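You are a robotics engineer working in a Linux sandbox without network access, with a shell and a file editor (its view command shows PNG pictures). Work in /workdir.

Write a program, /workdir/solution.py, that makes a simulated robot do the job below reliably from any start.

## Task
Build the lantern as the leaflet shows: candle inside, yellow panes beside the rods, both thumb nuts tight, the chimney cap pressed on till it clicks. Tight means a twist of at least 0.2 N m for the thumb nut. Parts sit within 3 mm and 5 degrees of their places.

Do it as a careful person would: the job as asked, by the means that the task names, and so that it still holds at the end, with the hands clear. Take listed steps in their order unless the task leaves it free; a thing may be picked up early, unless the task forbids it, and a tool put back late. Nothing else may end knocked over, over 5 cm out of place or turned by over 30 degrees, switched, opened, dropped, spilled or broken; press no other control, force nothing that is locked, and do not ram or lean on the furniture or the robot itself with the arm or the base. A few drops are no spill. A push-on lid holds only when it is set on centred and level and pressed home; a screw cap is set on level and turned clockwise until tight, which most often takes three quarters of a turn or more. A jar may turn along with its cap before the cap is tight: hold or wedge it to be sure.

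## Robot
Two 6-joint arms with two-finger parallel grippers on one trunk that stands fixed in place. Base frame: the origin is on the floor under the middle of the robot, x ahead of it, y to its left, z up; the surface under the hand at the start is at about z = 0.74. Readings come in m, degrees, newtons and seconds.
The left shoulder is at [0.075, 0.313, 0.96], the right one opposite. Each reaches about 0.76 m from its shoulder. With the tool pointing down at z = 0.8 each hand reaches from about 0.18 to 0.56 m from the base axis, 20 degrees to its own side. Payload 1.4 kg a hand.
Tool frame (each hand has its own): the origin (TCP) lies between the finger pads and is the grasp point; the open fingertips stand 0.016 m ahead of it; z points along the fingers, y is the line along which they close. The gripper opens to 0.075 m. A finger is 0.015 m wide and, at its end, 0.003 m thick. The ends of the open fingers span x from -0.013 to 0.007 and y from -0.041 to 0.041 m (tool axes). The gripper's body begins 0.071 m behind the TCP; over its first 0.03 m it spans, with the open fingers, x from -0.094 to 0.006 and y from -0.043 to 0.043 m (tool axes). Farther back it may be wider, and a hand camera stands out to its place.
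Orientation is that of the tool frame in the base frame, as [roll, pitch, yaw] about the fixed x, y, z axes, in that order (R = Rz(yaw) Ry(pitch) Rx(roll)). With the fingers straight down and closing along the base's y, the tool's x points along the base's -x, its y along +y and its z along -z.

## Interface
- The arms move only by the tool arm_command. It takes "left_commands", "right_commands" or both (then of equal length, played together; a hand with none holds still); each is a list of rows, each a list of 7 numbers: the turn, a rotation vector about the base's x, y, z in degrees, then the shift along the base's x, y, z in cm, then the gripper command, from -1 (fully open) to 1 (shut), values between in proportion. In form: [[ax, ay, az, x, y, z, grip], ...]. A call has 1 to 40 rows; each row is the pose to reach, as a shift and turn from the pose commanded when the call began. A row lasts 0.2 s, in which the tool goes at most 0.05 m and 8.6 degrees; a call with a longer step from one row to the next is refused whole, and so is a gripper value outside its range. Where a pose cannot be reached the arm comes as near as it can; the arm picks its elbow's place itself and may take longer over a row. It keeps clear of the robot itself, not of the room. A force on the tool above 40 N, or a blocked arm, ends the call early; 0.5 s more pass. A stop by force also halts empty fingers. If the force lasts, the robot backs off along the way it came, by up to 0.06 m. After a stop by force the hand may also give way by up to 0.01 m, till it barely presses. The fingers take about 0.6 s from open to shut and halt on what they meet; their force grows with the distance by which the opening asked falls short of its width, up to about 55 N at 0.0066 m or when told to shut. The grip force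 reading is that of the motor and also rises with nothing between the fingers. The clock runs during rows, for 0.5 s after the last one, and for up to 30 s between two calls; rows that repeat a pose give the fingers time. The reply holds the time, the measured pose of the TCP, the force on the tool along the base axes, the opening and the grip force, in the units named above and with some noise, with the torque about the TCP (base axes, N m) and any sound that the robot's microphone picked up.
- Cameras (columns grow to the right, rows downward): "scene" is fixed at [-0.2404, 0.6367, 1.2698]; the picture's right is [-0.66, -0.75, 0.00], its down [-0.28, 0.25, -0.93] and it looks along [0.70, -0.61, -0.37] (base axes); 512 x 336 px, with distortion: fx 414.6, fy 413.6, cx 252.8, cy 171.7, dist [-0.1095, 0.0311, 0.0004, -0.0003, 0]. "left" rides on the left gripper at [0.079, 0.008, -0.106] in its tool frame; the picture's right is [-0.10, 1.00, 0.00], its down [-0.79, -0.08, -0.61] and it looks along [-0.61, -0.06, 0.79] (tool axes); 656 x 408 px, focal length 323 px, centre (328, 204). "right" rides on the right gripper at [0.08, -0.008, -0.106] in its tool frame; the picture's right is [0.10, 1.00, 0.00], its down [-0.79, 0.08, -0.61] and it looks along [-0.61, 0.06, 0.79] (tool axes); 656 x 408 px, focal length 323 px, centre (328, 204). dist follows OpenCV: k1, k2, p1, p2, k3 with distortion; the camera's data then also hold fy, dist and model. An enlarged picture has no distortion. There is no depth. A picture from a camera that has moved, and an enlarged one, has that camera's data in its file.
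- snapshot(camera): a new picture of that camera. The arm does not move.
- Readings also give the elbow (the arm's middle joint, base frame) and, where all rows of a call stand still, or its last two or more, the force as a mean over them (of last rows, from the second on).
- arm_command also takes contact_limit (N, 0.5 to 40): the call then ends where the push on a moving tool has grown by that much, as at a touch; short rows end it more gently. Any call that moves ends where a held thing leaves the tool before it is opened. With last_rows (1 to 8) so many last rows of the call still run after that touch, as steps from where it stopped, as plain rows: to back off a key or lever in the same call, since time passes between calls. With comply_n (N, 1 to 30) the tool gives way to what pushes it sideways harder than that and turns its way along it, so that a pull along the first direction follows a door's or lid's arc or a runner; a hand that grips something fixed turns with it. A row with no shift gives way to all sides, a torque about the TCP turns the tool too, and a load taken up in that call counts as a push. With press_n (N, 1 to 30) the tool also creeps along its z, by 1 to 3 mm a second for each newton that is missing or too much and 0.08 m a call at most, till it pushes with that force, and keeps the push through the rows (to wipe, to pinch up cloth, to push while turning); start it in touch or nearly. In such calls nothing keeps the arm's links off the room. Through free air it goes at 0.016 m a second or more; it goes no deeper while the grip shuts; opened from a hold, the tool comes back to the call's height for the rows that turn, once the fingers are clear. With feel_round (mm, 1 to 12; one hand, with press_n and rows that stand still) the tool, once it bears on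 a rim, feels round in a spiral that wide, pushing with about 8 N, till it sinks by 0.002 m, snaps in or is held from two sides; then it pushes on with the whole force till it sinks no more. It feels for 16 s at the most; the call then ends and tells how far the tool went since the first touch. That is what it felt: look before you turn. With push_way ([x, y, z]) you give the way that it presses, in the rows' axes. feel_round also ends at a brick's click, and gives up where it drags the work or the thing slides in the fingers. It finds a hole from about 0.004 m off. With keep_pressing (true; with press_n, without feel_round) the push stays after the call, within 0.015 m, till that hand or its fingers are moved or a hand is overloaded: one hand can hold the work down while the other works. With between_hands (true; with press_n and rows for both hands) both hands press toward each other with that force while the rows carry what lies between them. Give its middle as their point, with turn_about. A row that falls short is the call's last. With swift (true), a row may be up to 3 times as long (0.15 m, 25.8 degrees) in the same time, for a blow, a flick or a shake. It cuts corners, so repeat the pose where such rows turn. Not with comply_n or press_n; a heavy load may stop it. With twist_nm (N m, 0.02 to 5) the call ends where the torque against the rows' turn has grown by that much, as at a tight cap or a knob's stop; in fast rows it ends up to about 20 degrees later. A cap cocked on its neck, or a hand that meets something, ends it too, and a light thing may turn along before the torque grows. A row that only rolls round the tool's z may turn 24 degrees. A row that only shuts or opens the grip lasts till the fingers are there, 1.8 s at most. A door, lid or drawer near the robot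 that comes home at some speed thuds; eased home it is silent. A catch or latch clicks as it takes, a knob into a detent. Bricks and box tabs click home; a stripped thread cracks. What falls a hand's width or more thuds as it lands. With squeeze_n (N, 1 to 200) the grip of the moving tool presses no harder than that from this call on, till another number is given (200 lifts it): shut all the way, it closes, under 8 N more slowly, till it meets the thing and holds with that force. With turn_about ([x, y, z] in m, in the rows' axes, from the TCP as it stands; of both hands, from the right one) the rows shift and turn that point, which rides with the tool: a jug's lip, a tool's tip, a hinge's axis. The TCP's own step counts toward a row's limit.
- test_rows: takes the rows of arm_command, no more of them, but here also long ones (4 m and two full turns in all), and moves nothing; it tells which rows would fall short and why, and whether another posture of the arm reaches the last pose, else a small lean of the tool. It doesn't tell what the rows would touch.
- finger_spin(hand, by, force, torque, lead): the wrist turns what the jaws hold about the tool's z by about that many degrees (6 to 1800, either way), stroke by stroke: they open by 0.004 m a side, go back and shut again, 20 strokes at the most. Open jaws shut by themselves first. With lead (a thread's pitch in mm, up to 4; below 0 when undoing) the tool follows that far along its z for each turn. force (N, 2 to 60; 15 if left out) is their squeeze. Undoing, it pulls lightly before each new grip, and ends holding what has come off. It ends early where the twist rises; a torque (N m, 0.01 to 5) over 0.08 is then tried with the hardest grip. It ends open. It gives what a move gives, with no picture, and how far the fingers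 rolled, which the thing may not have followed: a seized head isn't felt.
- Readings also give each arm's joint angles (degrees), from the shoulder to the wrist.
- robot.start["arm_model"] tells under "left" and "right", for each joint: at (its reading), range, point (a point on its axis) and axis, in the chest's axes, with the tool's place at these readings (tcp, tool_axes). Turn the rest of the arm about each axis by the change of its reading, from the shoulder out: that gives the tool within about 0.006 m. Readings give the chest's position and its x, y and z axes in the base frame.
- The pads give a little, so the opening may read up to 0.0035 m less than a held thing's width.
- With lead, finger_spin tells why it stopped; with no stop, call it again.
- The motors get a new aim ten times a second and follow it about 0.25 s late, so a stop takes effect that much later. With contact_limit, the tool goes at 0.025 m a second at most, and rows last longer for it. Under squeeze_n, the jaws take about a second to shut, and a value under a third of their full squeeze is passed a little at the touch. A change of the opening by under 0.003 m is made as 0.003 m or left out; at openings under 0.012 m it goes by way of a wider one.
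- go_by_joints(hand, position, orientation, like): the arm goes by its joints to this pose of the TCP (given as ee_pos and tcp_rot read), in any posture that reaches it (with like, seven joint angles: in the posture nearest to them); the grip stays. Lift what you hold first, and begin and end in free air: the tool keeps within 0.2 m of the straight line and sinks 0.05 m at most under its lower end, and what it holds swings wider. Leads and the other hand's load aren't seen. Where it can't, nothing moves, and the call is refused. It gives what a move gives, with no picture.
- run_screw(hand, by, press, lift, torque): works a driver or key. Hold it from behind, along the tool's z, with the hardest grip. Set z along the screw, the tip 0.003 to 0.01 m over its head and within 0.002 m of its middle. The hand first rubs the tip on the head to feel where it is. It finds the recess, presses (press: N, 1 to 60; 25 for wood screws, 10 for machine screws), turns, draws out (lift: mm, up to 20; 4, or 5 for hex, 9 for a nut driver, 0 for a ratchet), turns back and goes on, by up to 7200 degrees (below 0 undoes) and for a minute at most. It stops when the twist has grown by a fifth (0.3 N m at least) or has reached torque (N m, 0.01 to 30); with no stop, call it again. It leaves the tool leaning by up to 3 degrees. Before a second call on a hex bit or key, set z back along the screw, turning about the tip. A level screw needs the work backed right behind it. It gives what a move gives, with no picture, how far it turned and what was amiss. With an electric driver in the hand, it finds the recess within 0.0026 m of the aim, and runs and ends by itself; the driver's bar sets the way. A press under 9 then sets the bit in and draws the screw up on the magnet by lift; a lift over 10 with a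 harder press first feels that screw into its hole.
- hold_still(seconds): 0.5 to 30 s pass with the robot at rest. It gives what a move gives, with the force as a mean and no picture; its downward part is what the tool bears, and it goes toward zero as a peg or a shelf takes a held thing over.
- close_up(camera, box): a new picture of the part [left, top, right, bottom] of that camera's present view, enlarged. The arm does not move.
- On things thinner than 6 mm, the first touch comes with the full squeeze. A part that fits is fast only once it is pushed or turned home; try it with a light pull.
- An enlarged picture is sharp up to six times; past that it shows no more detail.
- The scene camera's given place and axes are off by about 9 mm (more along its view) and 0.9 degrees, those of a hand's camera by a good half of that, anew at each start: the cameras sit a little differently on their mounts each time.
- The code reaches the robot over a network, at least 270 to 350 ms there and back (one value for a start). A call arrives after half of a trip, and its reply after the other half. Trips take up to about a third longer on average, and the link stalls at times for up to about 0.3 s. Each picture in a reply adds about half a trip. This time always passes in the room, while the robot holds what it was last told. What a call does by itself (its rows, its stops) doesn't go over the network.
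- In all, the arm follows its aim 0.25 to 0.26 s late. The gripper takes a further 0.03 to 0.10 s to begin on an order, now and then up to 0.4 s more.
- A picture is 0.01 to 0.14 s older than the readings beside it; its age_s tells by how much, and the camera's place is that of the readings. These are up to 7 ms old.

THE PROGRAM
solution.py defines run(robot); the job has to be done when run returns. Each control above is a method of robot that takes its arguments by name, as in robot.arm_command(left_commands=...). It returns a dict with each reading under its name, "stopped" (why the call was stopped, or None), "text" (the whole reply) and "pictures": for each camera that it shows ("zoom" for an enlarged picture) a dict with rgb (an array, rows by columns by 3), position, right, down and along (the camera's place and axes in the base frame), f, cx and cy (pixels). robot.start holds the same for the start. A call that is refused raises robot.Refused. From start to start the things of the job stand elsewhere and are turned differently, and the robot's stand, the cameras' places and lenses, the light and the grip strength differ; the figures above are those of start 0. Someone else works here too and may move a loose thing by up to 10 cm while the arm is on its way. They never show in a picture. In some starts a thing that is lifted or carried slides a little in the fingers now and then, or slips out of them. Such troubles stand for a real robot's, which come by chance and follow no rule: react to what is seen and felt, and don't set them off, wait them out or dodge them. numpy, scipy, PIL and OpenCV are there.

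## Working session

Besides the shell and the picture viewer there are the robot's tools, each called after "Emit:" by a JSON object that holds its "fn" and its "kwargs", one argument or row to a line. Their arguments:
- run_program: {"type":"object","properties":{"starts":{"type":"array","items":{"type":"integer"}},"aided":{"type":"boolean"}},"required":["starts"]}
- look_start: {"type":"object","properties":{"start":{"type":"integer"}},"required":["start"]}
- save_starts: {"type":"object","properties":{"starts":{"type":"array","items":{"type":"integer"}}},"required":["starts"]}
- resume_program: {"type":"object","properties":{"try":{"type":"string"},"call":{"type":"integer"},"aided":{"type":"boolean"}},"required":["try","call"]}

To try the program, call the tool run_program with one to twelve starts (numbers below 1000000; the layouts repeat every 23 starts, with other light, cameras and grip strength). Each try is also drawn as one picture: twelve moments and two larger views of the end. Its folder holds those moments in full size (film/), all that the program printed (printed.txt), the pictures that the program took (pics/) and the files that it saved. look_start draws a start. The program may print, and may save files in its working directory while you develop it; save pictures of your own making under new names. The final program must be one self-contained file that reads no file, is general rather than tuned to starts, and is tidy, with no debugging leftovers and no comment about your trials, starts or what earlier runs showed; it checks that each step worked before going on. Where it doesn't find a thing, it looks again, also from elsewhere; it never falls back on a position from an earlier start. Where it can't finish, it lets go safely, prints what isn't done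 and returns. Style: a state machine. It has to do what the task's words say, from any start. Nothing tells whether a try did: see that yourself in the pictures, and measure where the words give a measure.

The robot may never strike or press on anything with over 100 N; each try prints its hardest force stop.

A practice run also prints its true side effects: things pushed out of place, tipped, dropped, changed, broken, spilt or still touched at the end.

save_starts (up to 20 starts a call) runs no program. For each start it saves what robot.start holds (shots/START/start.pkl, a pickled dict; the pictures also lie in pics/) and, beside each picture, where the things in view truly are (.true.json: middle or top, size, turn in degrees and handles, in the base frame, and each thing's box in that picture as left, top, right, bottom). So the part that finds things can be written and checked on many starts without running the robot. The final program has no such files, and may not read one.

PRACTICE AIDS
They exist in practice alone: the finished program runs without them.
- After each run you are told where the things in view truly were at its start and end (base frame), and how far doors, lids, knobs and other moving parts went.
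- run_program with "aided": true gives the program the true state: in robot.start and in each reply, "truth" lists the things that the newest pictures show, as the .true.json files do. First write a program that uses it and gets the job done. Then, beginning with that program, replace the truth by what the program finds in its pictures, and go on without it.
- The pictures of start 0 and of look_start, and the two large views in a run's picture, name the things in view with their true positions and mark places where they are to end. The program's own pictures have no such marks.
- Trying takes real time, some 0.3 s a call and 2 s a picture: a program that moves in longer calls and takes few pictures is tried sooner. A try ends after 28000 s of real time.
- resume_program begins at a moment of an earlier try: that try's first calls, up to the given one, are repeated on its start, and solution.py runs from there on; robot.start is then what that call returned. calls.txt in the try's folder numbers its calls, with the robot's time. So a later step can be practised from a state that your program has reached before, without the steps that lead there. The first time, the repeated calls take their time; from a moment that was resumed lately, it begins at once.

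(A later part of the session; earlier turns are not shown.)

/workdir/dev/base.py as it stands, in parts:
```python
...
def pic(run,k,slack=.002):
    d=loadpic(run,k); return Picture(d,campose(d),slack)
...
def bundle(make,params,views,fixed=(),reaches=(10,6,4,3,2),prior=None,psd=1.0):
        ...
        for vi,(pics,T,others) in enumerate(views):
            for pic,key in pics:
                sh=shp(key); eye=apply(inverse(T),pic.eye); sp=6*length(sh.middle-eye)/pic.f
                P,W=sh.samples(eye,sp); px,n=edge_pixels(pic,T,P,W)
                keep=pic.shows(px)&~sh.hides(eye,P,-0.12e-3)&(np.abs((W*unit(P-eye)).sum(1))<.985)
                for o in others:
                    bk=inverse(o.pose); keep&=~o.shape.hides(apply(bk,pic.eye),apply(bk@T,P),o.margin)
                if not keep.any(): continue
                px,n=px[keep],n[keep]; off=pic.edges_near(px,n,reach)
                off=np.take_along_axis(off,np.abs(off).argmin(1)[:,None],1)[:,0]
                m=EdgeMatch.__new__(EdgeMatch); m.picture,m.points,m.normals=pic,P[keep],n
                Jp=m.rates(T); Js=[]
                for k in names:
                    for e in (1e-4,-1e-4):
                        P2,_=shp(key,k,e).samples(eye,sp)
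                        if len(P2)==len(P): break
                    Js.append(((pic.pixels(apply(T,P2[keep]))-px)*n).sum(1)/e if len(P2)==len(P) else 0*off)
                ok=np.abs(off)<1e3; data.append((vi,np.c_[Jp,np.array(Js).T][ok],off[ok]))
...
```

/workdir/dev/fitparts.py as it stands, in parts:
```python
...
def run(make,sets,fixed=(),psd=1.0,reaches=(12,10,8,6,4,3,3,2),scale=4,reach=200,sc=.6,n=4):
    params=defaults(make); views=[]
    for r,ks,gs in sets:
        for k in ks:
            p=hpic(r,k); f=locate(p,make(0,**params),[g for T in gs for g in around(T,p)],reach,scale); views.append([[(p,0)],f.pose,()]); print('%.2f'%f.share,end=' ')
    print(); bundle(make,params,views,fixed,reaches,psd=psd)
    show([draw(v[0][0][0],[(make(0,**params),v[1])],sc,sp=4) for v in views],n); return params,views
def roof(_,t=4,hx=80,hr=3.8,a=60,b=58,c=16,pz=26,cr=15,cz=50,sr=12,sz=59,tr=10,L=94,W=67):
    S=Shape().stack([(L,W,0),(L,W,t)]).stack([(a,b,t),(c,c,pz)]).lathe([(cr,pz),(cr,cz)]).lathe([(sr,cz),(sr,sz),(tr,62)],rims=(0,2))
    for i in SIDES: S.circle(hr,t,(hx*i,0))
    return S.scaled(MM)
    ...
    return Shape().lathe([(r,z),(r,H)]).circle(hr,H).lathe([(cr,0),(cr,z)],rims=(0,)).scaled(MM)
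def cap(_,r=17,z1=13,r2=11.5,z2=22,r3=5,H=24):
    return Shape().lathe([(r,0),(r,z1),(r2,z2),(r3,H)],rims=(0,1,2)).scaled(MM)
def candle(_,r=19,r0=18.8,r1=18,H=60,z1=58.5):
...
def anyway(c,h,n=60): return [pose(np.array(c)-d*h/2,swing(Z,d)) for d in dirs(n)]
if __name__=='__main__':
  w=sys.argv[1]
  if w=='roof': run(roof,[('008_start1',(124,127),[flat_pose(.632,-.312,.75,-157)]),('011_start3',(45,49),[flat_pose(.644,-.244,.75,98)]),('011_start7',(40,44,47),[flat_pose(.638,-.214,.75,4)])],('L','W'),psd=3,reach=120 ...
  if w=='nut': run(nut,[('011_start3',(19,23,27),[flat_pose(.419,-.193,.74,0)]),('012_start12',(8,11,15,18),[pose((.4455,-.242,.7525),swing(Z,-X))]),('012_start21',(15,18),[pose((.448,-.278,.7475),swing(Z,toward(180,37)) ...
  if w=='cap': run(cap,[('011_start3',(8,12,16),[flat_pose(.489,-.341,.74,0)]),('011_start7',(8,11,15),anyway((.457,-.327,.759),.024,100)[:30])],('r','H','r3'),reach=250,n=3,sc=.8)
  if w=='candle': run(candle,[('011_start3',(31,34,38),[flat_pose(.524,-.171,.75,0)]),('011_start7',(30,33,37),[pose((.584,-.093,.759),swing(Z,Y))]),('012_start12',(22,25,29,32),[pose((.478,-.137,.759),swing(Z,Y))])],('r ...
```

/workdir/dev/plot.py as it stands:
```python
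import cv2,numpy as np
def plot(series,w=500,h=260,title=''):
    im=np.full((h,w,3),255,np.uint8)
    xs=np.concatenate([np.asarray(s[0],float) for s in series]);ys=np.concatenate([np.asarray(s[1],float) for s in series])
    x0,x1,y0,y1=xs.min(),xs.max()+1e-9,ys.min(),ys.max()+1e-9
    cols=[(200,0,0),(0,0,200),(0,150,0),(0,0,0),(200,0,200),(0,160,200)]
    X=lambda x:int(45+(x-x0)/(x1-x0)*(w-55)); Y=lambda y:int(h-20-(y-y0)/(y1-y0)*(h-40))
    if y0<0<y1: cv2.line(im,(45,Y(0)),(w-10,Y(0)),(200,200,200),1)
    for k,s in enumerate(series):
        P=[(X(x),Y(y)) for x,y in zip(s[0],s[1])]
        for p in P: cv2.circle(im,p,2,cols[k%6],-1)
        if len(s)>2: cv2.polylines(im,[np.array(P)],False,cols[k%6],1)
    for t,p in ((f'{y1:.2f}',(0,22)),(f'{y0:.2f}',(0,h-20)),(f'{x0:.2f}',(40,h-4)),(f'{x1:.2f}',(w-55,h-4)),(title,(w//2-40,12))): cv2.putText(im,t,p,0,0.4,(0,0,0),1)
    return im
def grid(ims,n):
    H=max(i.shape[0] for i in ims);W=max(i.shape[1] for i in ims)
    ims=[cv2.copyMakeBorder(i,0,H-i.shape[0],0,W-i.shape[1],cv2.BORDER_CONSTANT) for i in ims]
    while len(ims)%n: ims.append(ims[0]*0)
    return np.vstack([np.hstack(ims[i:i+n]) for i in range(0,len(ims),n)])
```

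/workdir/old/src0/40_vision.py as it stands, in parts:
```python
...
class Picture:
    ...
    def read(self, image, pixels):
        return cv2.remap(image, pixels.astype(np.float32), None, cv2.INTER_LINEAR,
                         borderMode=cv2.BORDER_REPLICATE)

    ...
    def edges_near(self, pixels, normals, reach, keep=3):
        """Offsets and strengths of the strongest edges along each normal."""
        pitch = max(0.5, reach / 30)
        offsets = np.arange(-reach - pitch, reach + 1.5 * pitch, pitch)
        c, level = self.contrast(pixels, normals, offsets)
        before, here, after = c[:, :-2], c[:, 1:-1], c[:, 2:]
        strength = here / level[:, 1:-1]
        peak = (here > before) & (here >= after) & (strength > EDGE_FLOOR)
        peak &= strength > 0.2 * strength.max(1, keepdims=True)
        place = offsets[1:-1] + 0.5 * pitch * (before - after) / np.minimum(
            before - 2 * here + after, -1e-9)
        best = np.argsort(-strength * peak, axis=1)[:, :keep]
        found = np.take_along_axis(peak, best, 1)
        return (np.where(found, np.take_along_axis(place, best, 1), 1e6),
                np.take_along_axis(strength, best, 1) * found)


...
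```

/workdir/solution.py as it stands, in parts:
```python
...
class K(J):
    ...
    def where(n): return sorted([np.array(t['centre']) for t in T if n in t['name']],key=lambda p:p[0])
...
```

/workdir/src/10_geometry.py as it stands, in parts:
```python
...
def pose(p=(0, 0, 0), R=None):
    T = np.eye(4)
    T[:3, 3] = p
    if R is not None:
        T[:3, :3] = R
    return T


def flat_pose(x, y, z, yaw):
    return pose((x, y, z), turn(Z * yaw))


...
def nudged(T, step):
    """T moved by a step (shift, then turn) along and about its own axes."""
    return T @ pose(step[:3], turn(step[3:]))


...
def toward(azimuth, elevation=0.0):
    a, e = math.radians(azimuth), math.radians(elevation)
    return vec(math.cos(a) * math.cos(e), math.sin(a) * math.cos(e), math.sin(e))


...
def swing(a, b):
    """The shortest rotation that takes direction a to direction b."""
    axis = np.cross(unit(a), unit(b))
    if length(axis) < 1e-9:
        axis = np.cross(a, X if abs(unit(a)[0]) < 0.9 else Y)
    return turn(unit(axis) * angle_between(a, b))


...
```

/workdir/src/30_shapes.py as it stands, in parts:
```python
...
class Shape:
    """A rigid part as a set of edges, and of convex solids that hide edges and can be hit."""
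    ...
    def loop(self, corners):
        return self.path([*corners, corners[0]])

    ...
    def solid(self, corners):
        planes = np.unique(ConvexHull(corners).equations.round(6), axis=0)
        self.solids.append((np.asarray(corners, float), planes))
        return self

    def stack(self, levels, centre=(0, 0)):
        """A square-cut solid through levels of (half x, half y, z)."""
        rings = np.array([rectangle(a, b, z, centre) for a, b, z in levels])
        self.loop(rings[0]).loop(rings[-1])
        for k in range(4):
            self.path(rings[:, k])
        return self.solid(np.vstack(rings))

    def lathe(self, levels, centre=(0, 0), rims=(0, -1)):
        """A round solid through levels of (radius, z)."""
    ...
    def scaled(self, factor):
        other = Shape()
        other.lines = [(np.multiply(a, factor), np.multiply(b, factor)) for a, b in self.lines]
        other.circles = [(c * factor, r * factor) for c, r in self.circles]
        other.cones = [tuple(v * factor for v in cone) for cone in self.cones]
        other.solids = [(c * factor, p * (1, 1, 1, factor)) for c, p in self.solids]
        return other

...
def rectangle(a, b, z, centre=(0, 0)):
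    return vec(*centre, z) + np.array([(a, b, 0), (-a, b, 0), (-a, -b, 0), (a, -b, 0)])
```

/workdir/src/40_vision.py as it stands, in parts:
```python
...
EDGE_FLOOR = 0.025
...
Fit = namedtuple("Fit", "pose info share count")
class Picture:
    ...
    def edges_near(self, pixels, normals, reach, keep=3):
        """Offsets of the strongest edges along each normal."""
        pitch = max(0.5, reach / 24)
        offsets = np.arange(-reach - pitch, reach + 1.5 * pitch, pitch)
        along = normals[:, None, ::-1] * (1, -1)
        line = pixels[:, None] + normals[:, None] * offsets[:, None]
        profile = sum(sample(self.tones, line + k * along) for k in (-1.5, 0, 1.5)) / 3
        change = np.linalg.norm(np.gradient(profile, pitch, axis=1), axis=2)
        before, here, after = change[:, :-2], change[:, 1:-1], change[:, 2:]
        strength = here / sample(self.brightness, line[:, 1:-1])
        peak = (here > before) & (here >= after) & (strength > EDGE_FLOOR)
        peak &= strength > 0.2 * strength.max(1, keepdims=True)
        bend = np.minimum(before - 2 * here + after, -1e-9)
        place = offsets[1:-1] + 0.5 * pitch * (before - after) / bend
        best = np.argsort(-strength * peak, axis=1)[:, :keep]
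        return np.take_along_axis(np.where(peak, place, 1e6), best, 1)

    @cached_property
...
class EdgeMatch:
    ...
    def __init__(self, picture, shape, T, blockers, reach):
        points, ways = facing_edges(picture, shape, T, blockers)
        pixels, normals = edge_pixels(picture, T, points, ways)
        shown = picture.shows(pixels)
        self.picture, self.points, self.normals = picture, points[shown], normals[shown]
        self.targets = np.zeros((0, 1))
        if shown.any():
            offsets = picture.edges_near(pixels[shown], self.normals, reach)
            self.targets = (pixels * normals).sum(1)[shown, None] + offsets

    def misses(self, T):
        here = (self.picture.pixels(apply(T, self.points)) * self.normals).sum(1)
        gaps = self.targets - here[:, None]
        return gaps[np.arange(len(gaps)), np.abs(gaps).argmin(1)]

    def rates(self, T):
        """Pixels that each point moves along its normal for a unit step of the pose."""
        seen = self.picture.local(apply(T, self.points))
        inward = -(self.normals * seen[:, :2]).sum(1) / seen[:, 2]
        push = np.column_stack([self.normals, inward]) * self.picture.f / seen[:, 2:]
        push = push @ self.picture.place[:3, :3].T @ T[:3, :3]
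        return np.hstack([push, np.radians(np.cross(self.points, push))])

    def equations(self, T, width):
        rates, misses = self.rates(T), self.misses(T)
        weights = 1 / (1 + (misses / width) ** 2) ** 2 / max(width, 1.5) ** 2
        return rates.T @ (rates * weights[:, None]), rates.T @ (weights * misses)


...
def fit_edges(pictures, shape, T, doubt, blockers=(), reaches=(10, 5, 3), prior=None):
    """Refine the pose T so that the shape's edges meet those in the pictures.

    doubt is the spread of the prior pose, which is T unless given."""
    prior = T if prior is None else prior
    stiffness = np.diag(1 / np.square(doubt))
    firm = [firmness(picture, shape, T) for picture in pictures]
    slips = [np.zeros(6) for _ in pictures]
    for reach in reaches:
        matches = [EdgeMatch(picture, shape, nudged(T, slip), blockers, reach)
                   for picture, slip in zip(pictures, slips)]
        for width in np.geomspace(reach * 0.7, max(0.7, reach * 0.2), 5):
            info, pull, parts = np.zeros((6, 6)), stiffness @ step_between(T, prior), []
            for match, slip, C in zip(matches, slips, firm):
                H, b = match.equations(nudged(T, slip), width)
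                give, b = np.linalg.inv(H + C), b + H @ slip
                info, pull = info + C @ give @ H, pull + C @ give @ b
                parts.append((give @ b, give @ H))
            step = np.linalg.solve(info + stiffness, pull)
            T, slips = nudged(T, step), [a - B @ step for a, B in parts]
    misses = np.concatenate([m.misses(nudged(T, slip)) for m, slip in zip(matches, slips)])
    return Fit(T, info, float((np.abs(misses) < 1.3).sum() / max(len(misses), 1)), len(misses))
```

View /workdir/tmp/a.png

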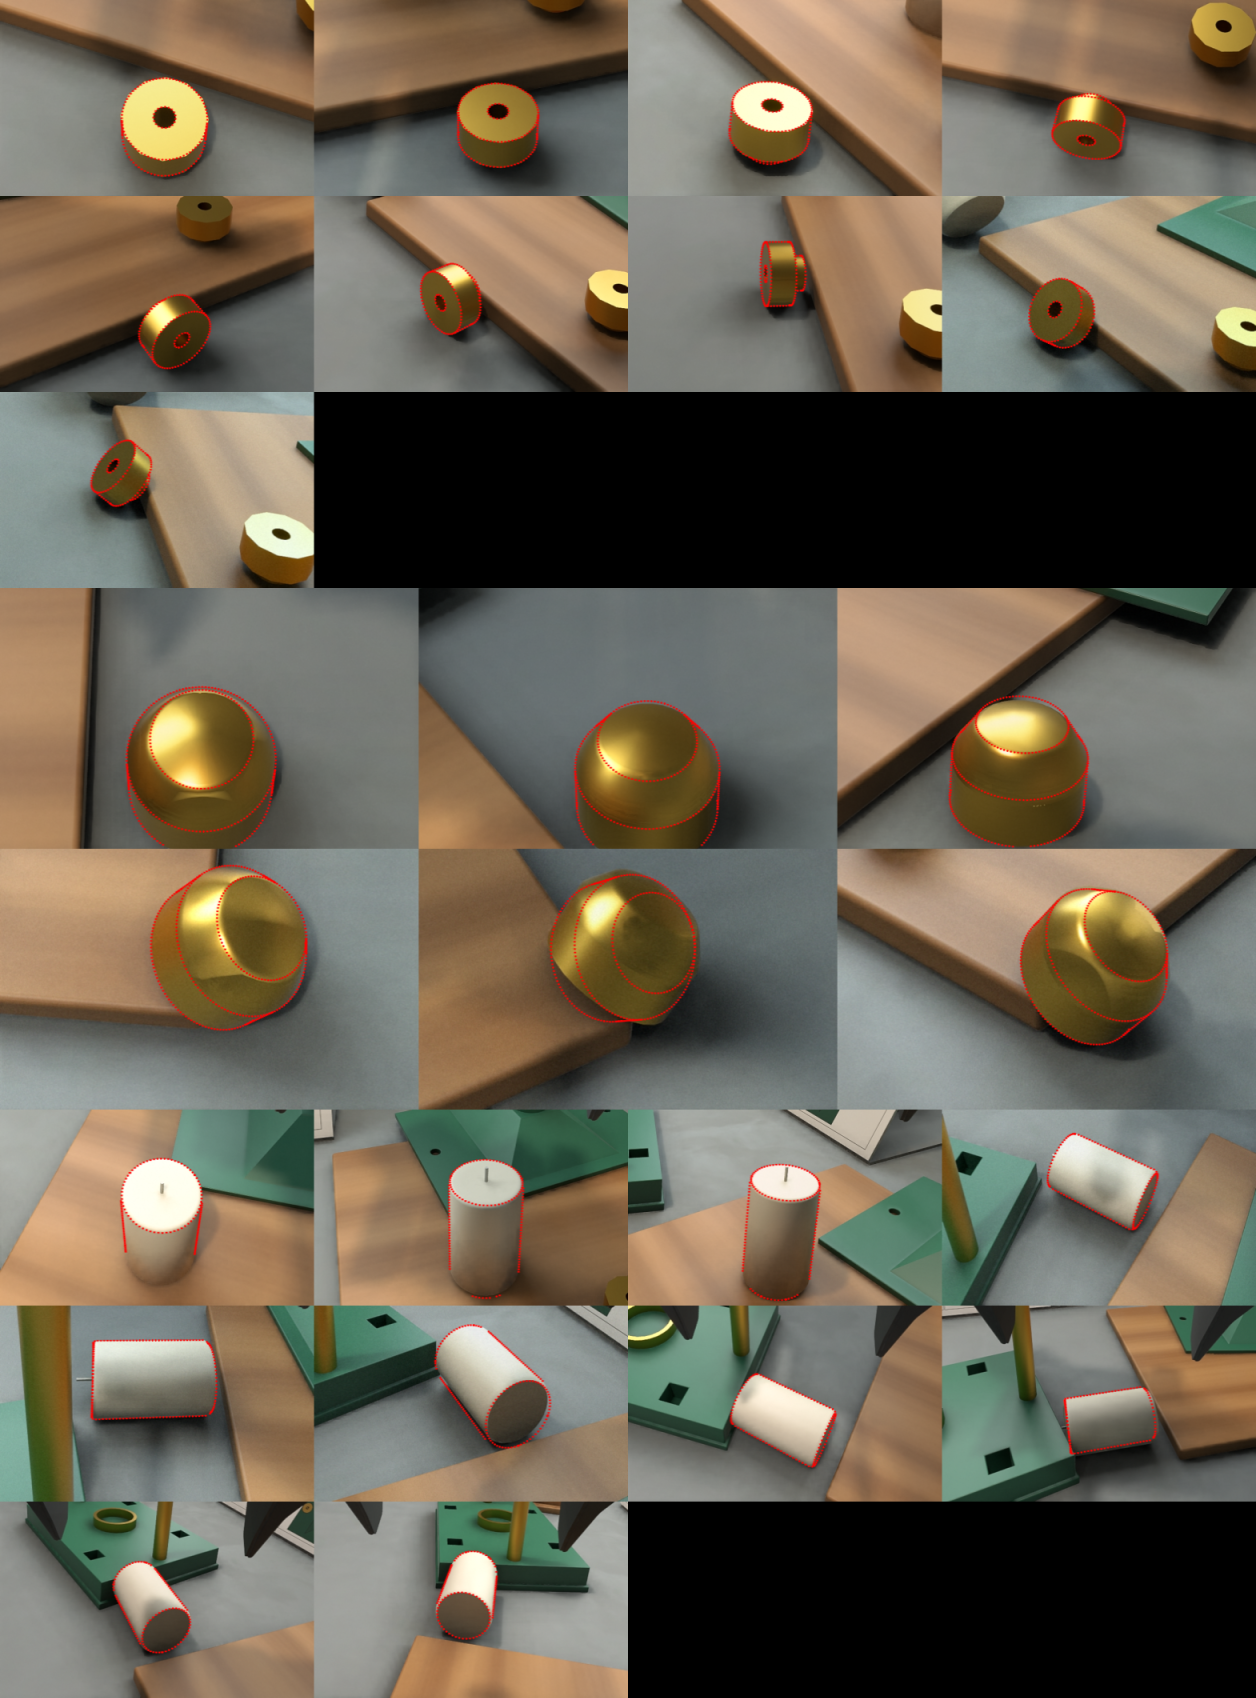

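View /workdir/tmp/roof.png

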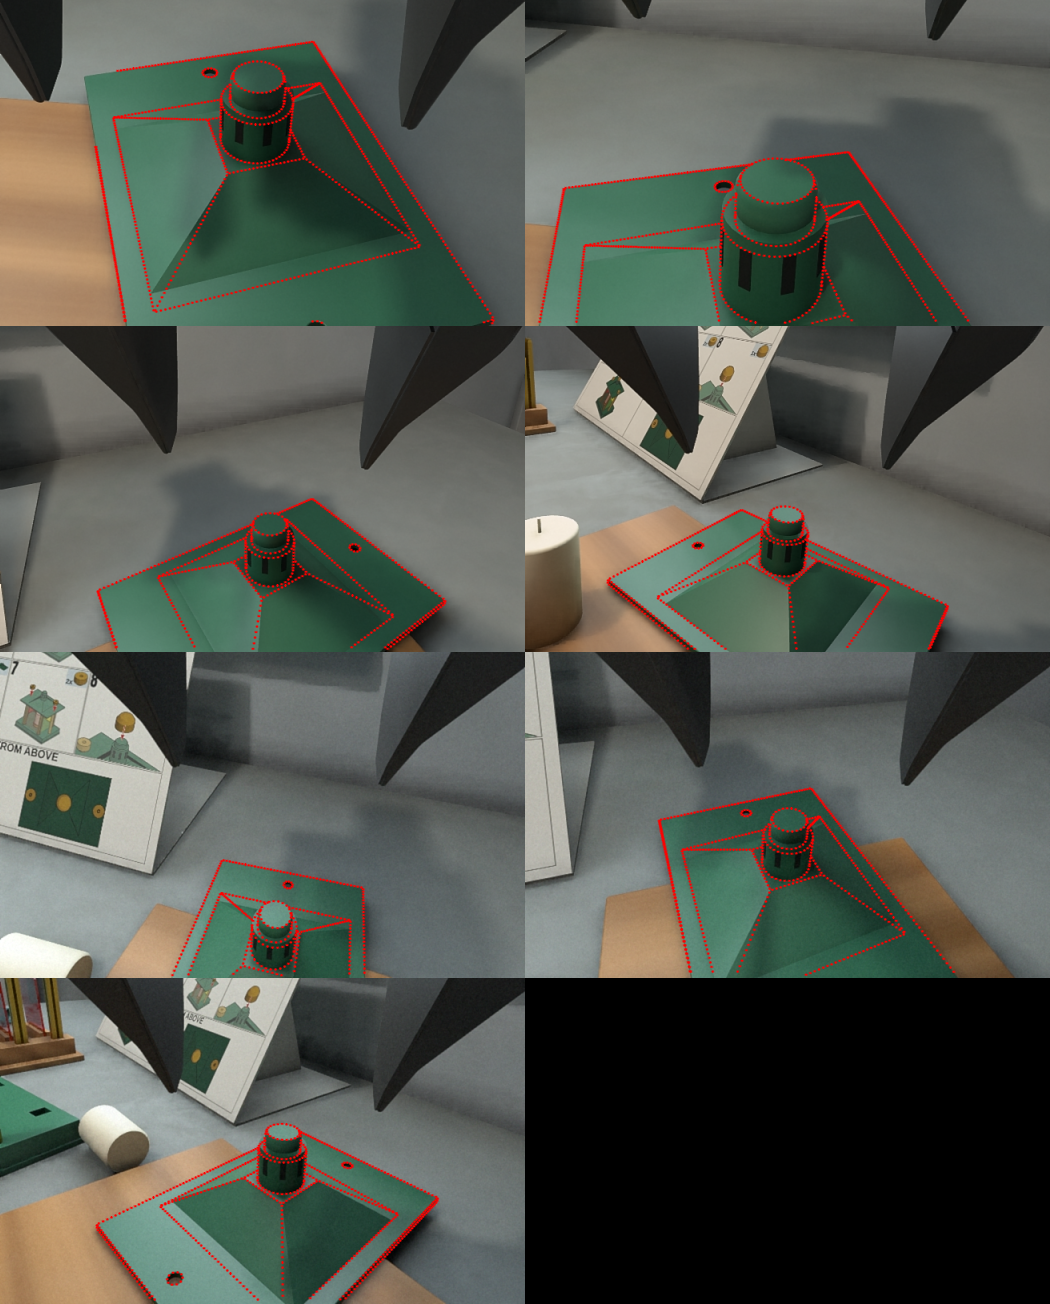

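```bash
cd /workdir; python - <<'EOF'
import re
s=open('src/40_vision.py').read()
s=s.replace('"""Offsets of the strongest edges along each normal."""','"""Offsets and strengths of the strongest edges along each normal."""')
s=s.replace("        return np.take_along_axis(np.where(peak, place, 1e6), best, 1)\n","        return (np.take_along_axis(np.where(peak, place, 1e6), best, 1),\n                np.take_along_axis(strength, best, 1))\n")
s=s.replace("""        self.targets = np.zeros((0, 1))
        if shown.any():
            offsets = picture""","""        self.targets = self.strengths = np.zeros((0, 1))
        if shown.any():
            offsets, self.strengths = picture""")
s=s.replace("""        return gaps[np.arange(len(gaps)), np.abs(gaps).argmin(1)]
""","""        nearest = np.arange(len(gaps)), np.abs(gaps).argmin(1)
        return gaps[nearest], np.minimum(self.strengths[nearest] / (3 * EDGE_FLOOR), 1)

    def hits(self, T):
        misses, clarity = self.misses(T)
        return clarity * np.clip(2 - np.abs(misses), 0, 1)
""")
s=s.replace('''    def misses(self, T):
''','''    def misses(self, T):
        """For each point the distance to the nearest edge, and how clear that edge is."""
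''')
s=s.replace("""        rates, misses = self.rates(T), self.misses(T)
        weights = 1 / (1""","""        rates, (misses, clarity) = self.rates(T), self.misses(T)
        weights = clarity / (1""")
s=s.replace("""    misses = np.concatenate([m.misses(nudged(T, slip)) for m, slip in zip(matches, slips)])
    return Fit(T, info, float((np.abs(misses) < 1.3).sum() / max(len(misses), 1)), len(misses))""","""    hits = np.concatenate([m.hits(nudged(T, slip)) for m, slip in zip(matches, slips)])
    return Fit(T, info, float(hits.sum() / max(len(hits), 1)), len(hits))""")
open('src/40_vision.py','w').write(s)
s=open('dev/base.py').read()
s=s.replace("off=pic.edges_near(px,n,reach)\n","off,_=pic.edges_near(px,n,reach)\n")
open('dev/base.py','w').write(s)
s=open('dev/fitparts.py').read()
s=s.replace("def roof(_,t=4,hx=80,hr=3.8,a=60,b=58,c=16,pz=26,cr=15,cz=50,sr=12,sz=59,tr=10,","def roof(_,t=3.5,hx=80,hr=4,a=51,b=51,c=17,pz=27.5,cr=15,cz=49.6,sr=11.3,sz=59,tr=10.3,")
s=s.replace("""def cap(_,r=17,z1=13,r2=11.5,z2=22,r3=5,H=24):
    return Shape().lathe([(r,0),(r,z1),(r2,z2),(r3,H)],rims=(0,1,2)).scaled(MM)""","""def cap(_,r=17,z1=13,r2=10.5,z2=21.5,r3=2,H=22):
    return Shape().lathe([(r,0),(r,z1),(r2,z2)],rims=(0,1,2)).scaled(MM)""")
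s=s.replace("('r','H','r3'),reach=250","('r','H','r3'),psd=3,reach=250").replace("anyway((.457,-.327,.759),.024,100)[:30]","[pose((.457,-.327,.759)-toward(a,56)*.012,swing(Z,toward(a,56))) for a in range(-150,-80,10)]")
s=s.replace("if __name__=='__main__':\n","""def post(_,h=7,g=2.2,c=2.8,tp=1.0,ti=1.0,tc=1.0,tl=4,H=124):
    S=Shape().stack([(c-tc,c-tc,0),(c,c,tl),(c,c,H-tl),(c-tc,c-tc,H)])
    w=(h-g)/2
    for i,j in QUARTERS:
        S.stack([(w-tp,w-tp,0),(w,w,tl),(w,w,H-tl),(w-tp,w-tp,H)],(i*(g+w),j*(g+w)))
    return S.scaled(MM)
def rack(_,L=95,W=95,t=10,by=-67,bl=88,bw=13,bz=32,py=-67,ps=46,qy=39,rl=43,rz=26,ro=9,x0=-67,x1=-23,x2=22,x3=67):
    S=Shape().stack([(L,W,0),(L,W,t)]).stack([(bl,bw,t),(bl,bw,bz)],(0,by))
    for k in range(4):
        S.stack([(7,7,bz),(7,7,130)],((k-1.5)*ps,py))
        x=(k-1.5)*ps; S.stack([(ro,rl,t),(ro,rl,rz)],(x,qy))
    return S.scaled(MM)
def pane(_,w=46.5,t=1.5,H=105,c=2,ct=2):
    S=Shape()
    for s in SIDES: S.loop([vec(x,s*t,z) for x,z in ((w-c,0),(w,ct),(w,H-ct),(w-c,H),(c-w,H),(-w,H-ct),(-w,ct),(c-w,0))])
    return S.solid(np.vstack([rectangle(w-c,t,0),rectangle(w,t,ct),rectangle(w,t,H-ct),rectangle(w-c,t,H)])).scaled(MM)
if __name__=='__main__':
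""")
s+="""  if w=='post': run(post,[('007_start1',(58,63,69,75),[flat_pose(.441,.264,.75,-98)])],('h','H'),reach=250,n=2,sc=1,reaches=(8,8,6,6,4,4,3,3,2))
  if w=='rack': run(rack,[('007_start1',(56,68,73),[flat_pose(.519,.321,.74,-8)]),('011_start3',(53,56,60,57,61),[flat_pose(.552,.317,.74,-1)]),('011_start7',(56,60,64),[flat_pose(.543,.308,.74,4)])],('L','W','x0','x1','x2','x3'),psd=3,reach=100,n=3,sc=.8)
"""
open('dev/fitparts.py','w').write(s)
EOF
cd dev; for w in roof cap post rack; do python fitparts.py $w; cp ../tmp/a.png ../tmp/$w.png; done
```

```text
0.61 0.69 0.70 0.71 0.75 0.73 0.73 
median resid 0.16 t=3.40(0.06) hx=79.98(0.12) hr=3.98(0.08) a=48.05(0.03) b=56.18(0.03) c=17.06(0.03) pz=27.46(0.06) cr=15.05(0.03) cz=49.54(0.09) sr=11.25(0.06) sz=55.26(1.09) tr=10.28(0.04)
0.76 0.66 0.67 0.70 0.64 0.79 
median resid 0.44 z1=13.09(0.04) r2=10.95(0.02) z2=21.85(0.05)
0.81 0.72 0.61 0.42 
median resid 0.16 g=1.86(0.01) c=2.96(0.08) tp=1.08(0.01) ti=1.00(1.00) tc=0.93(0.09) tl=5.10(0.10)
0.64 0.55 0.56 0.63 0.66 0.62 0.56 0.45 0.67 0.66 0.74 
median resid 0.37 t=9.26(0.14) by=-64.86(0.09) bl=88.33(0.11) bw=14.14(0.06) bz=32.77(0.17) py=-66.38(0.10) ps=46.32(0.03) qy=40.21(0.08) rl=45.03(0.06) rz=29.80(0.13) ro=7.74(0.03)
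```

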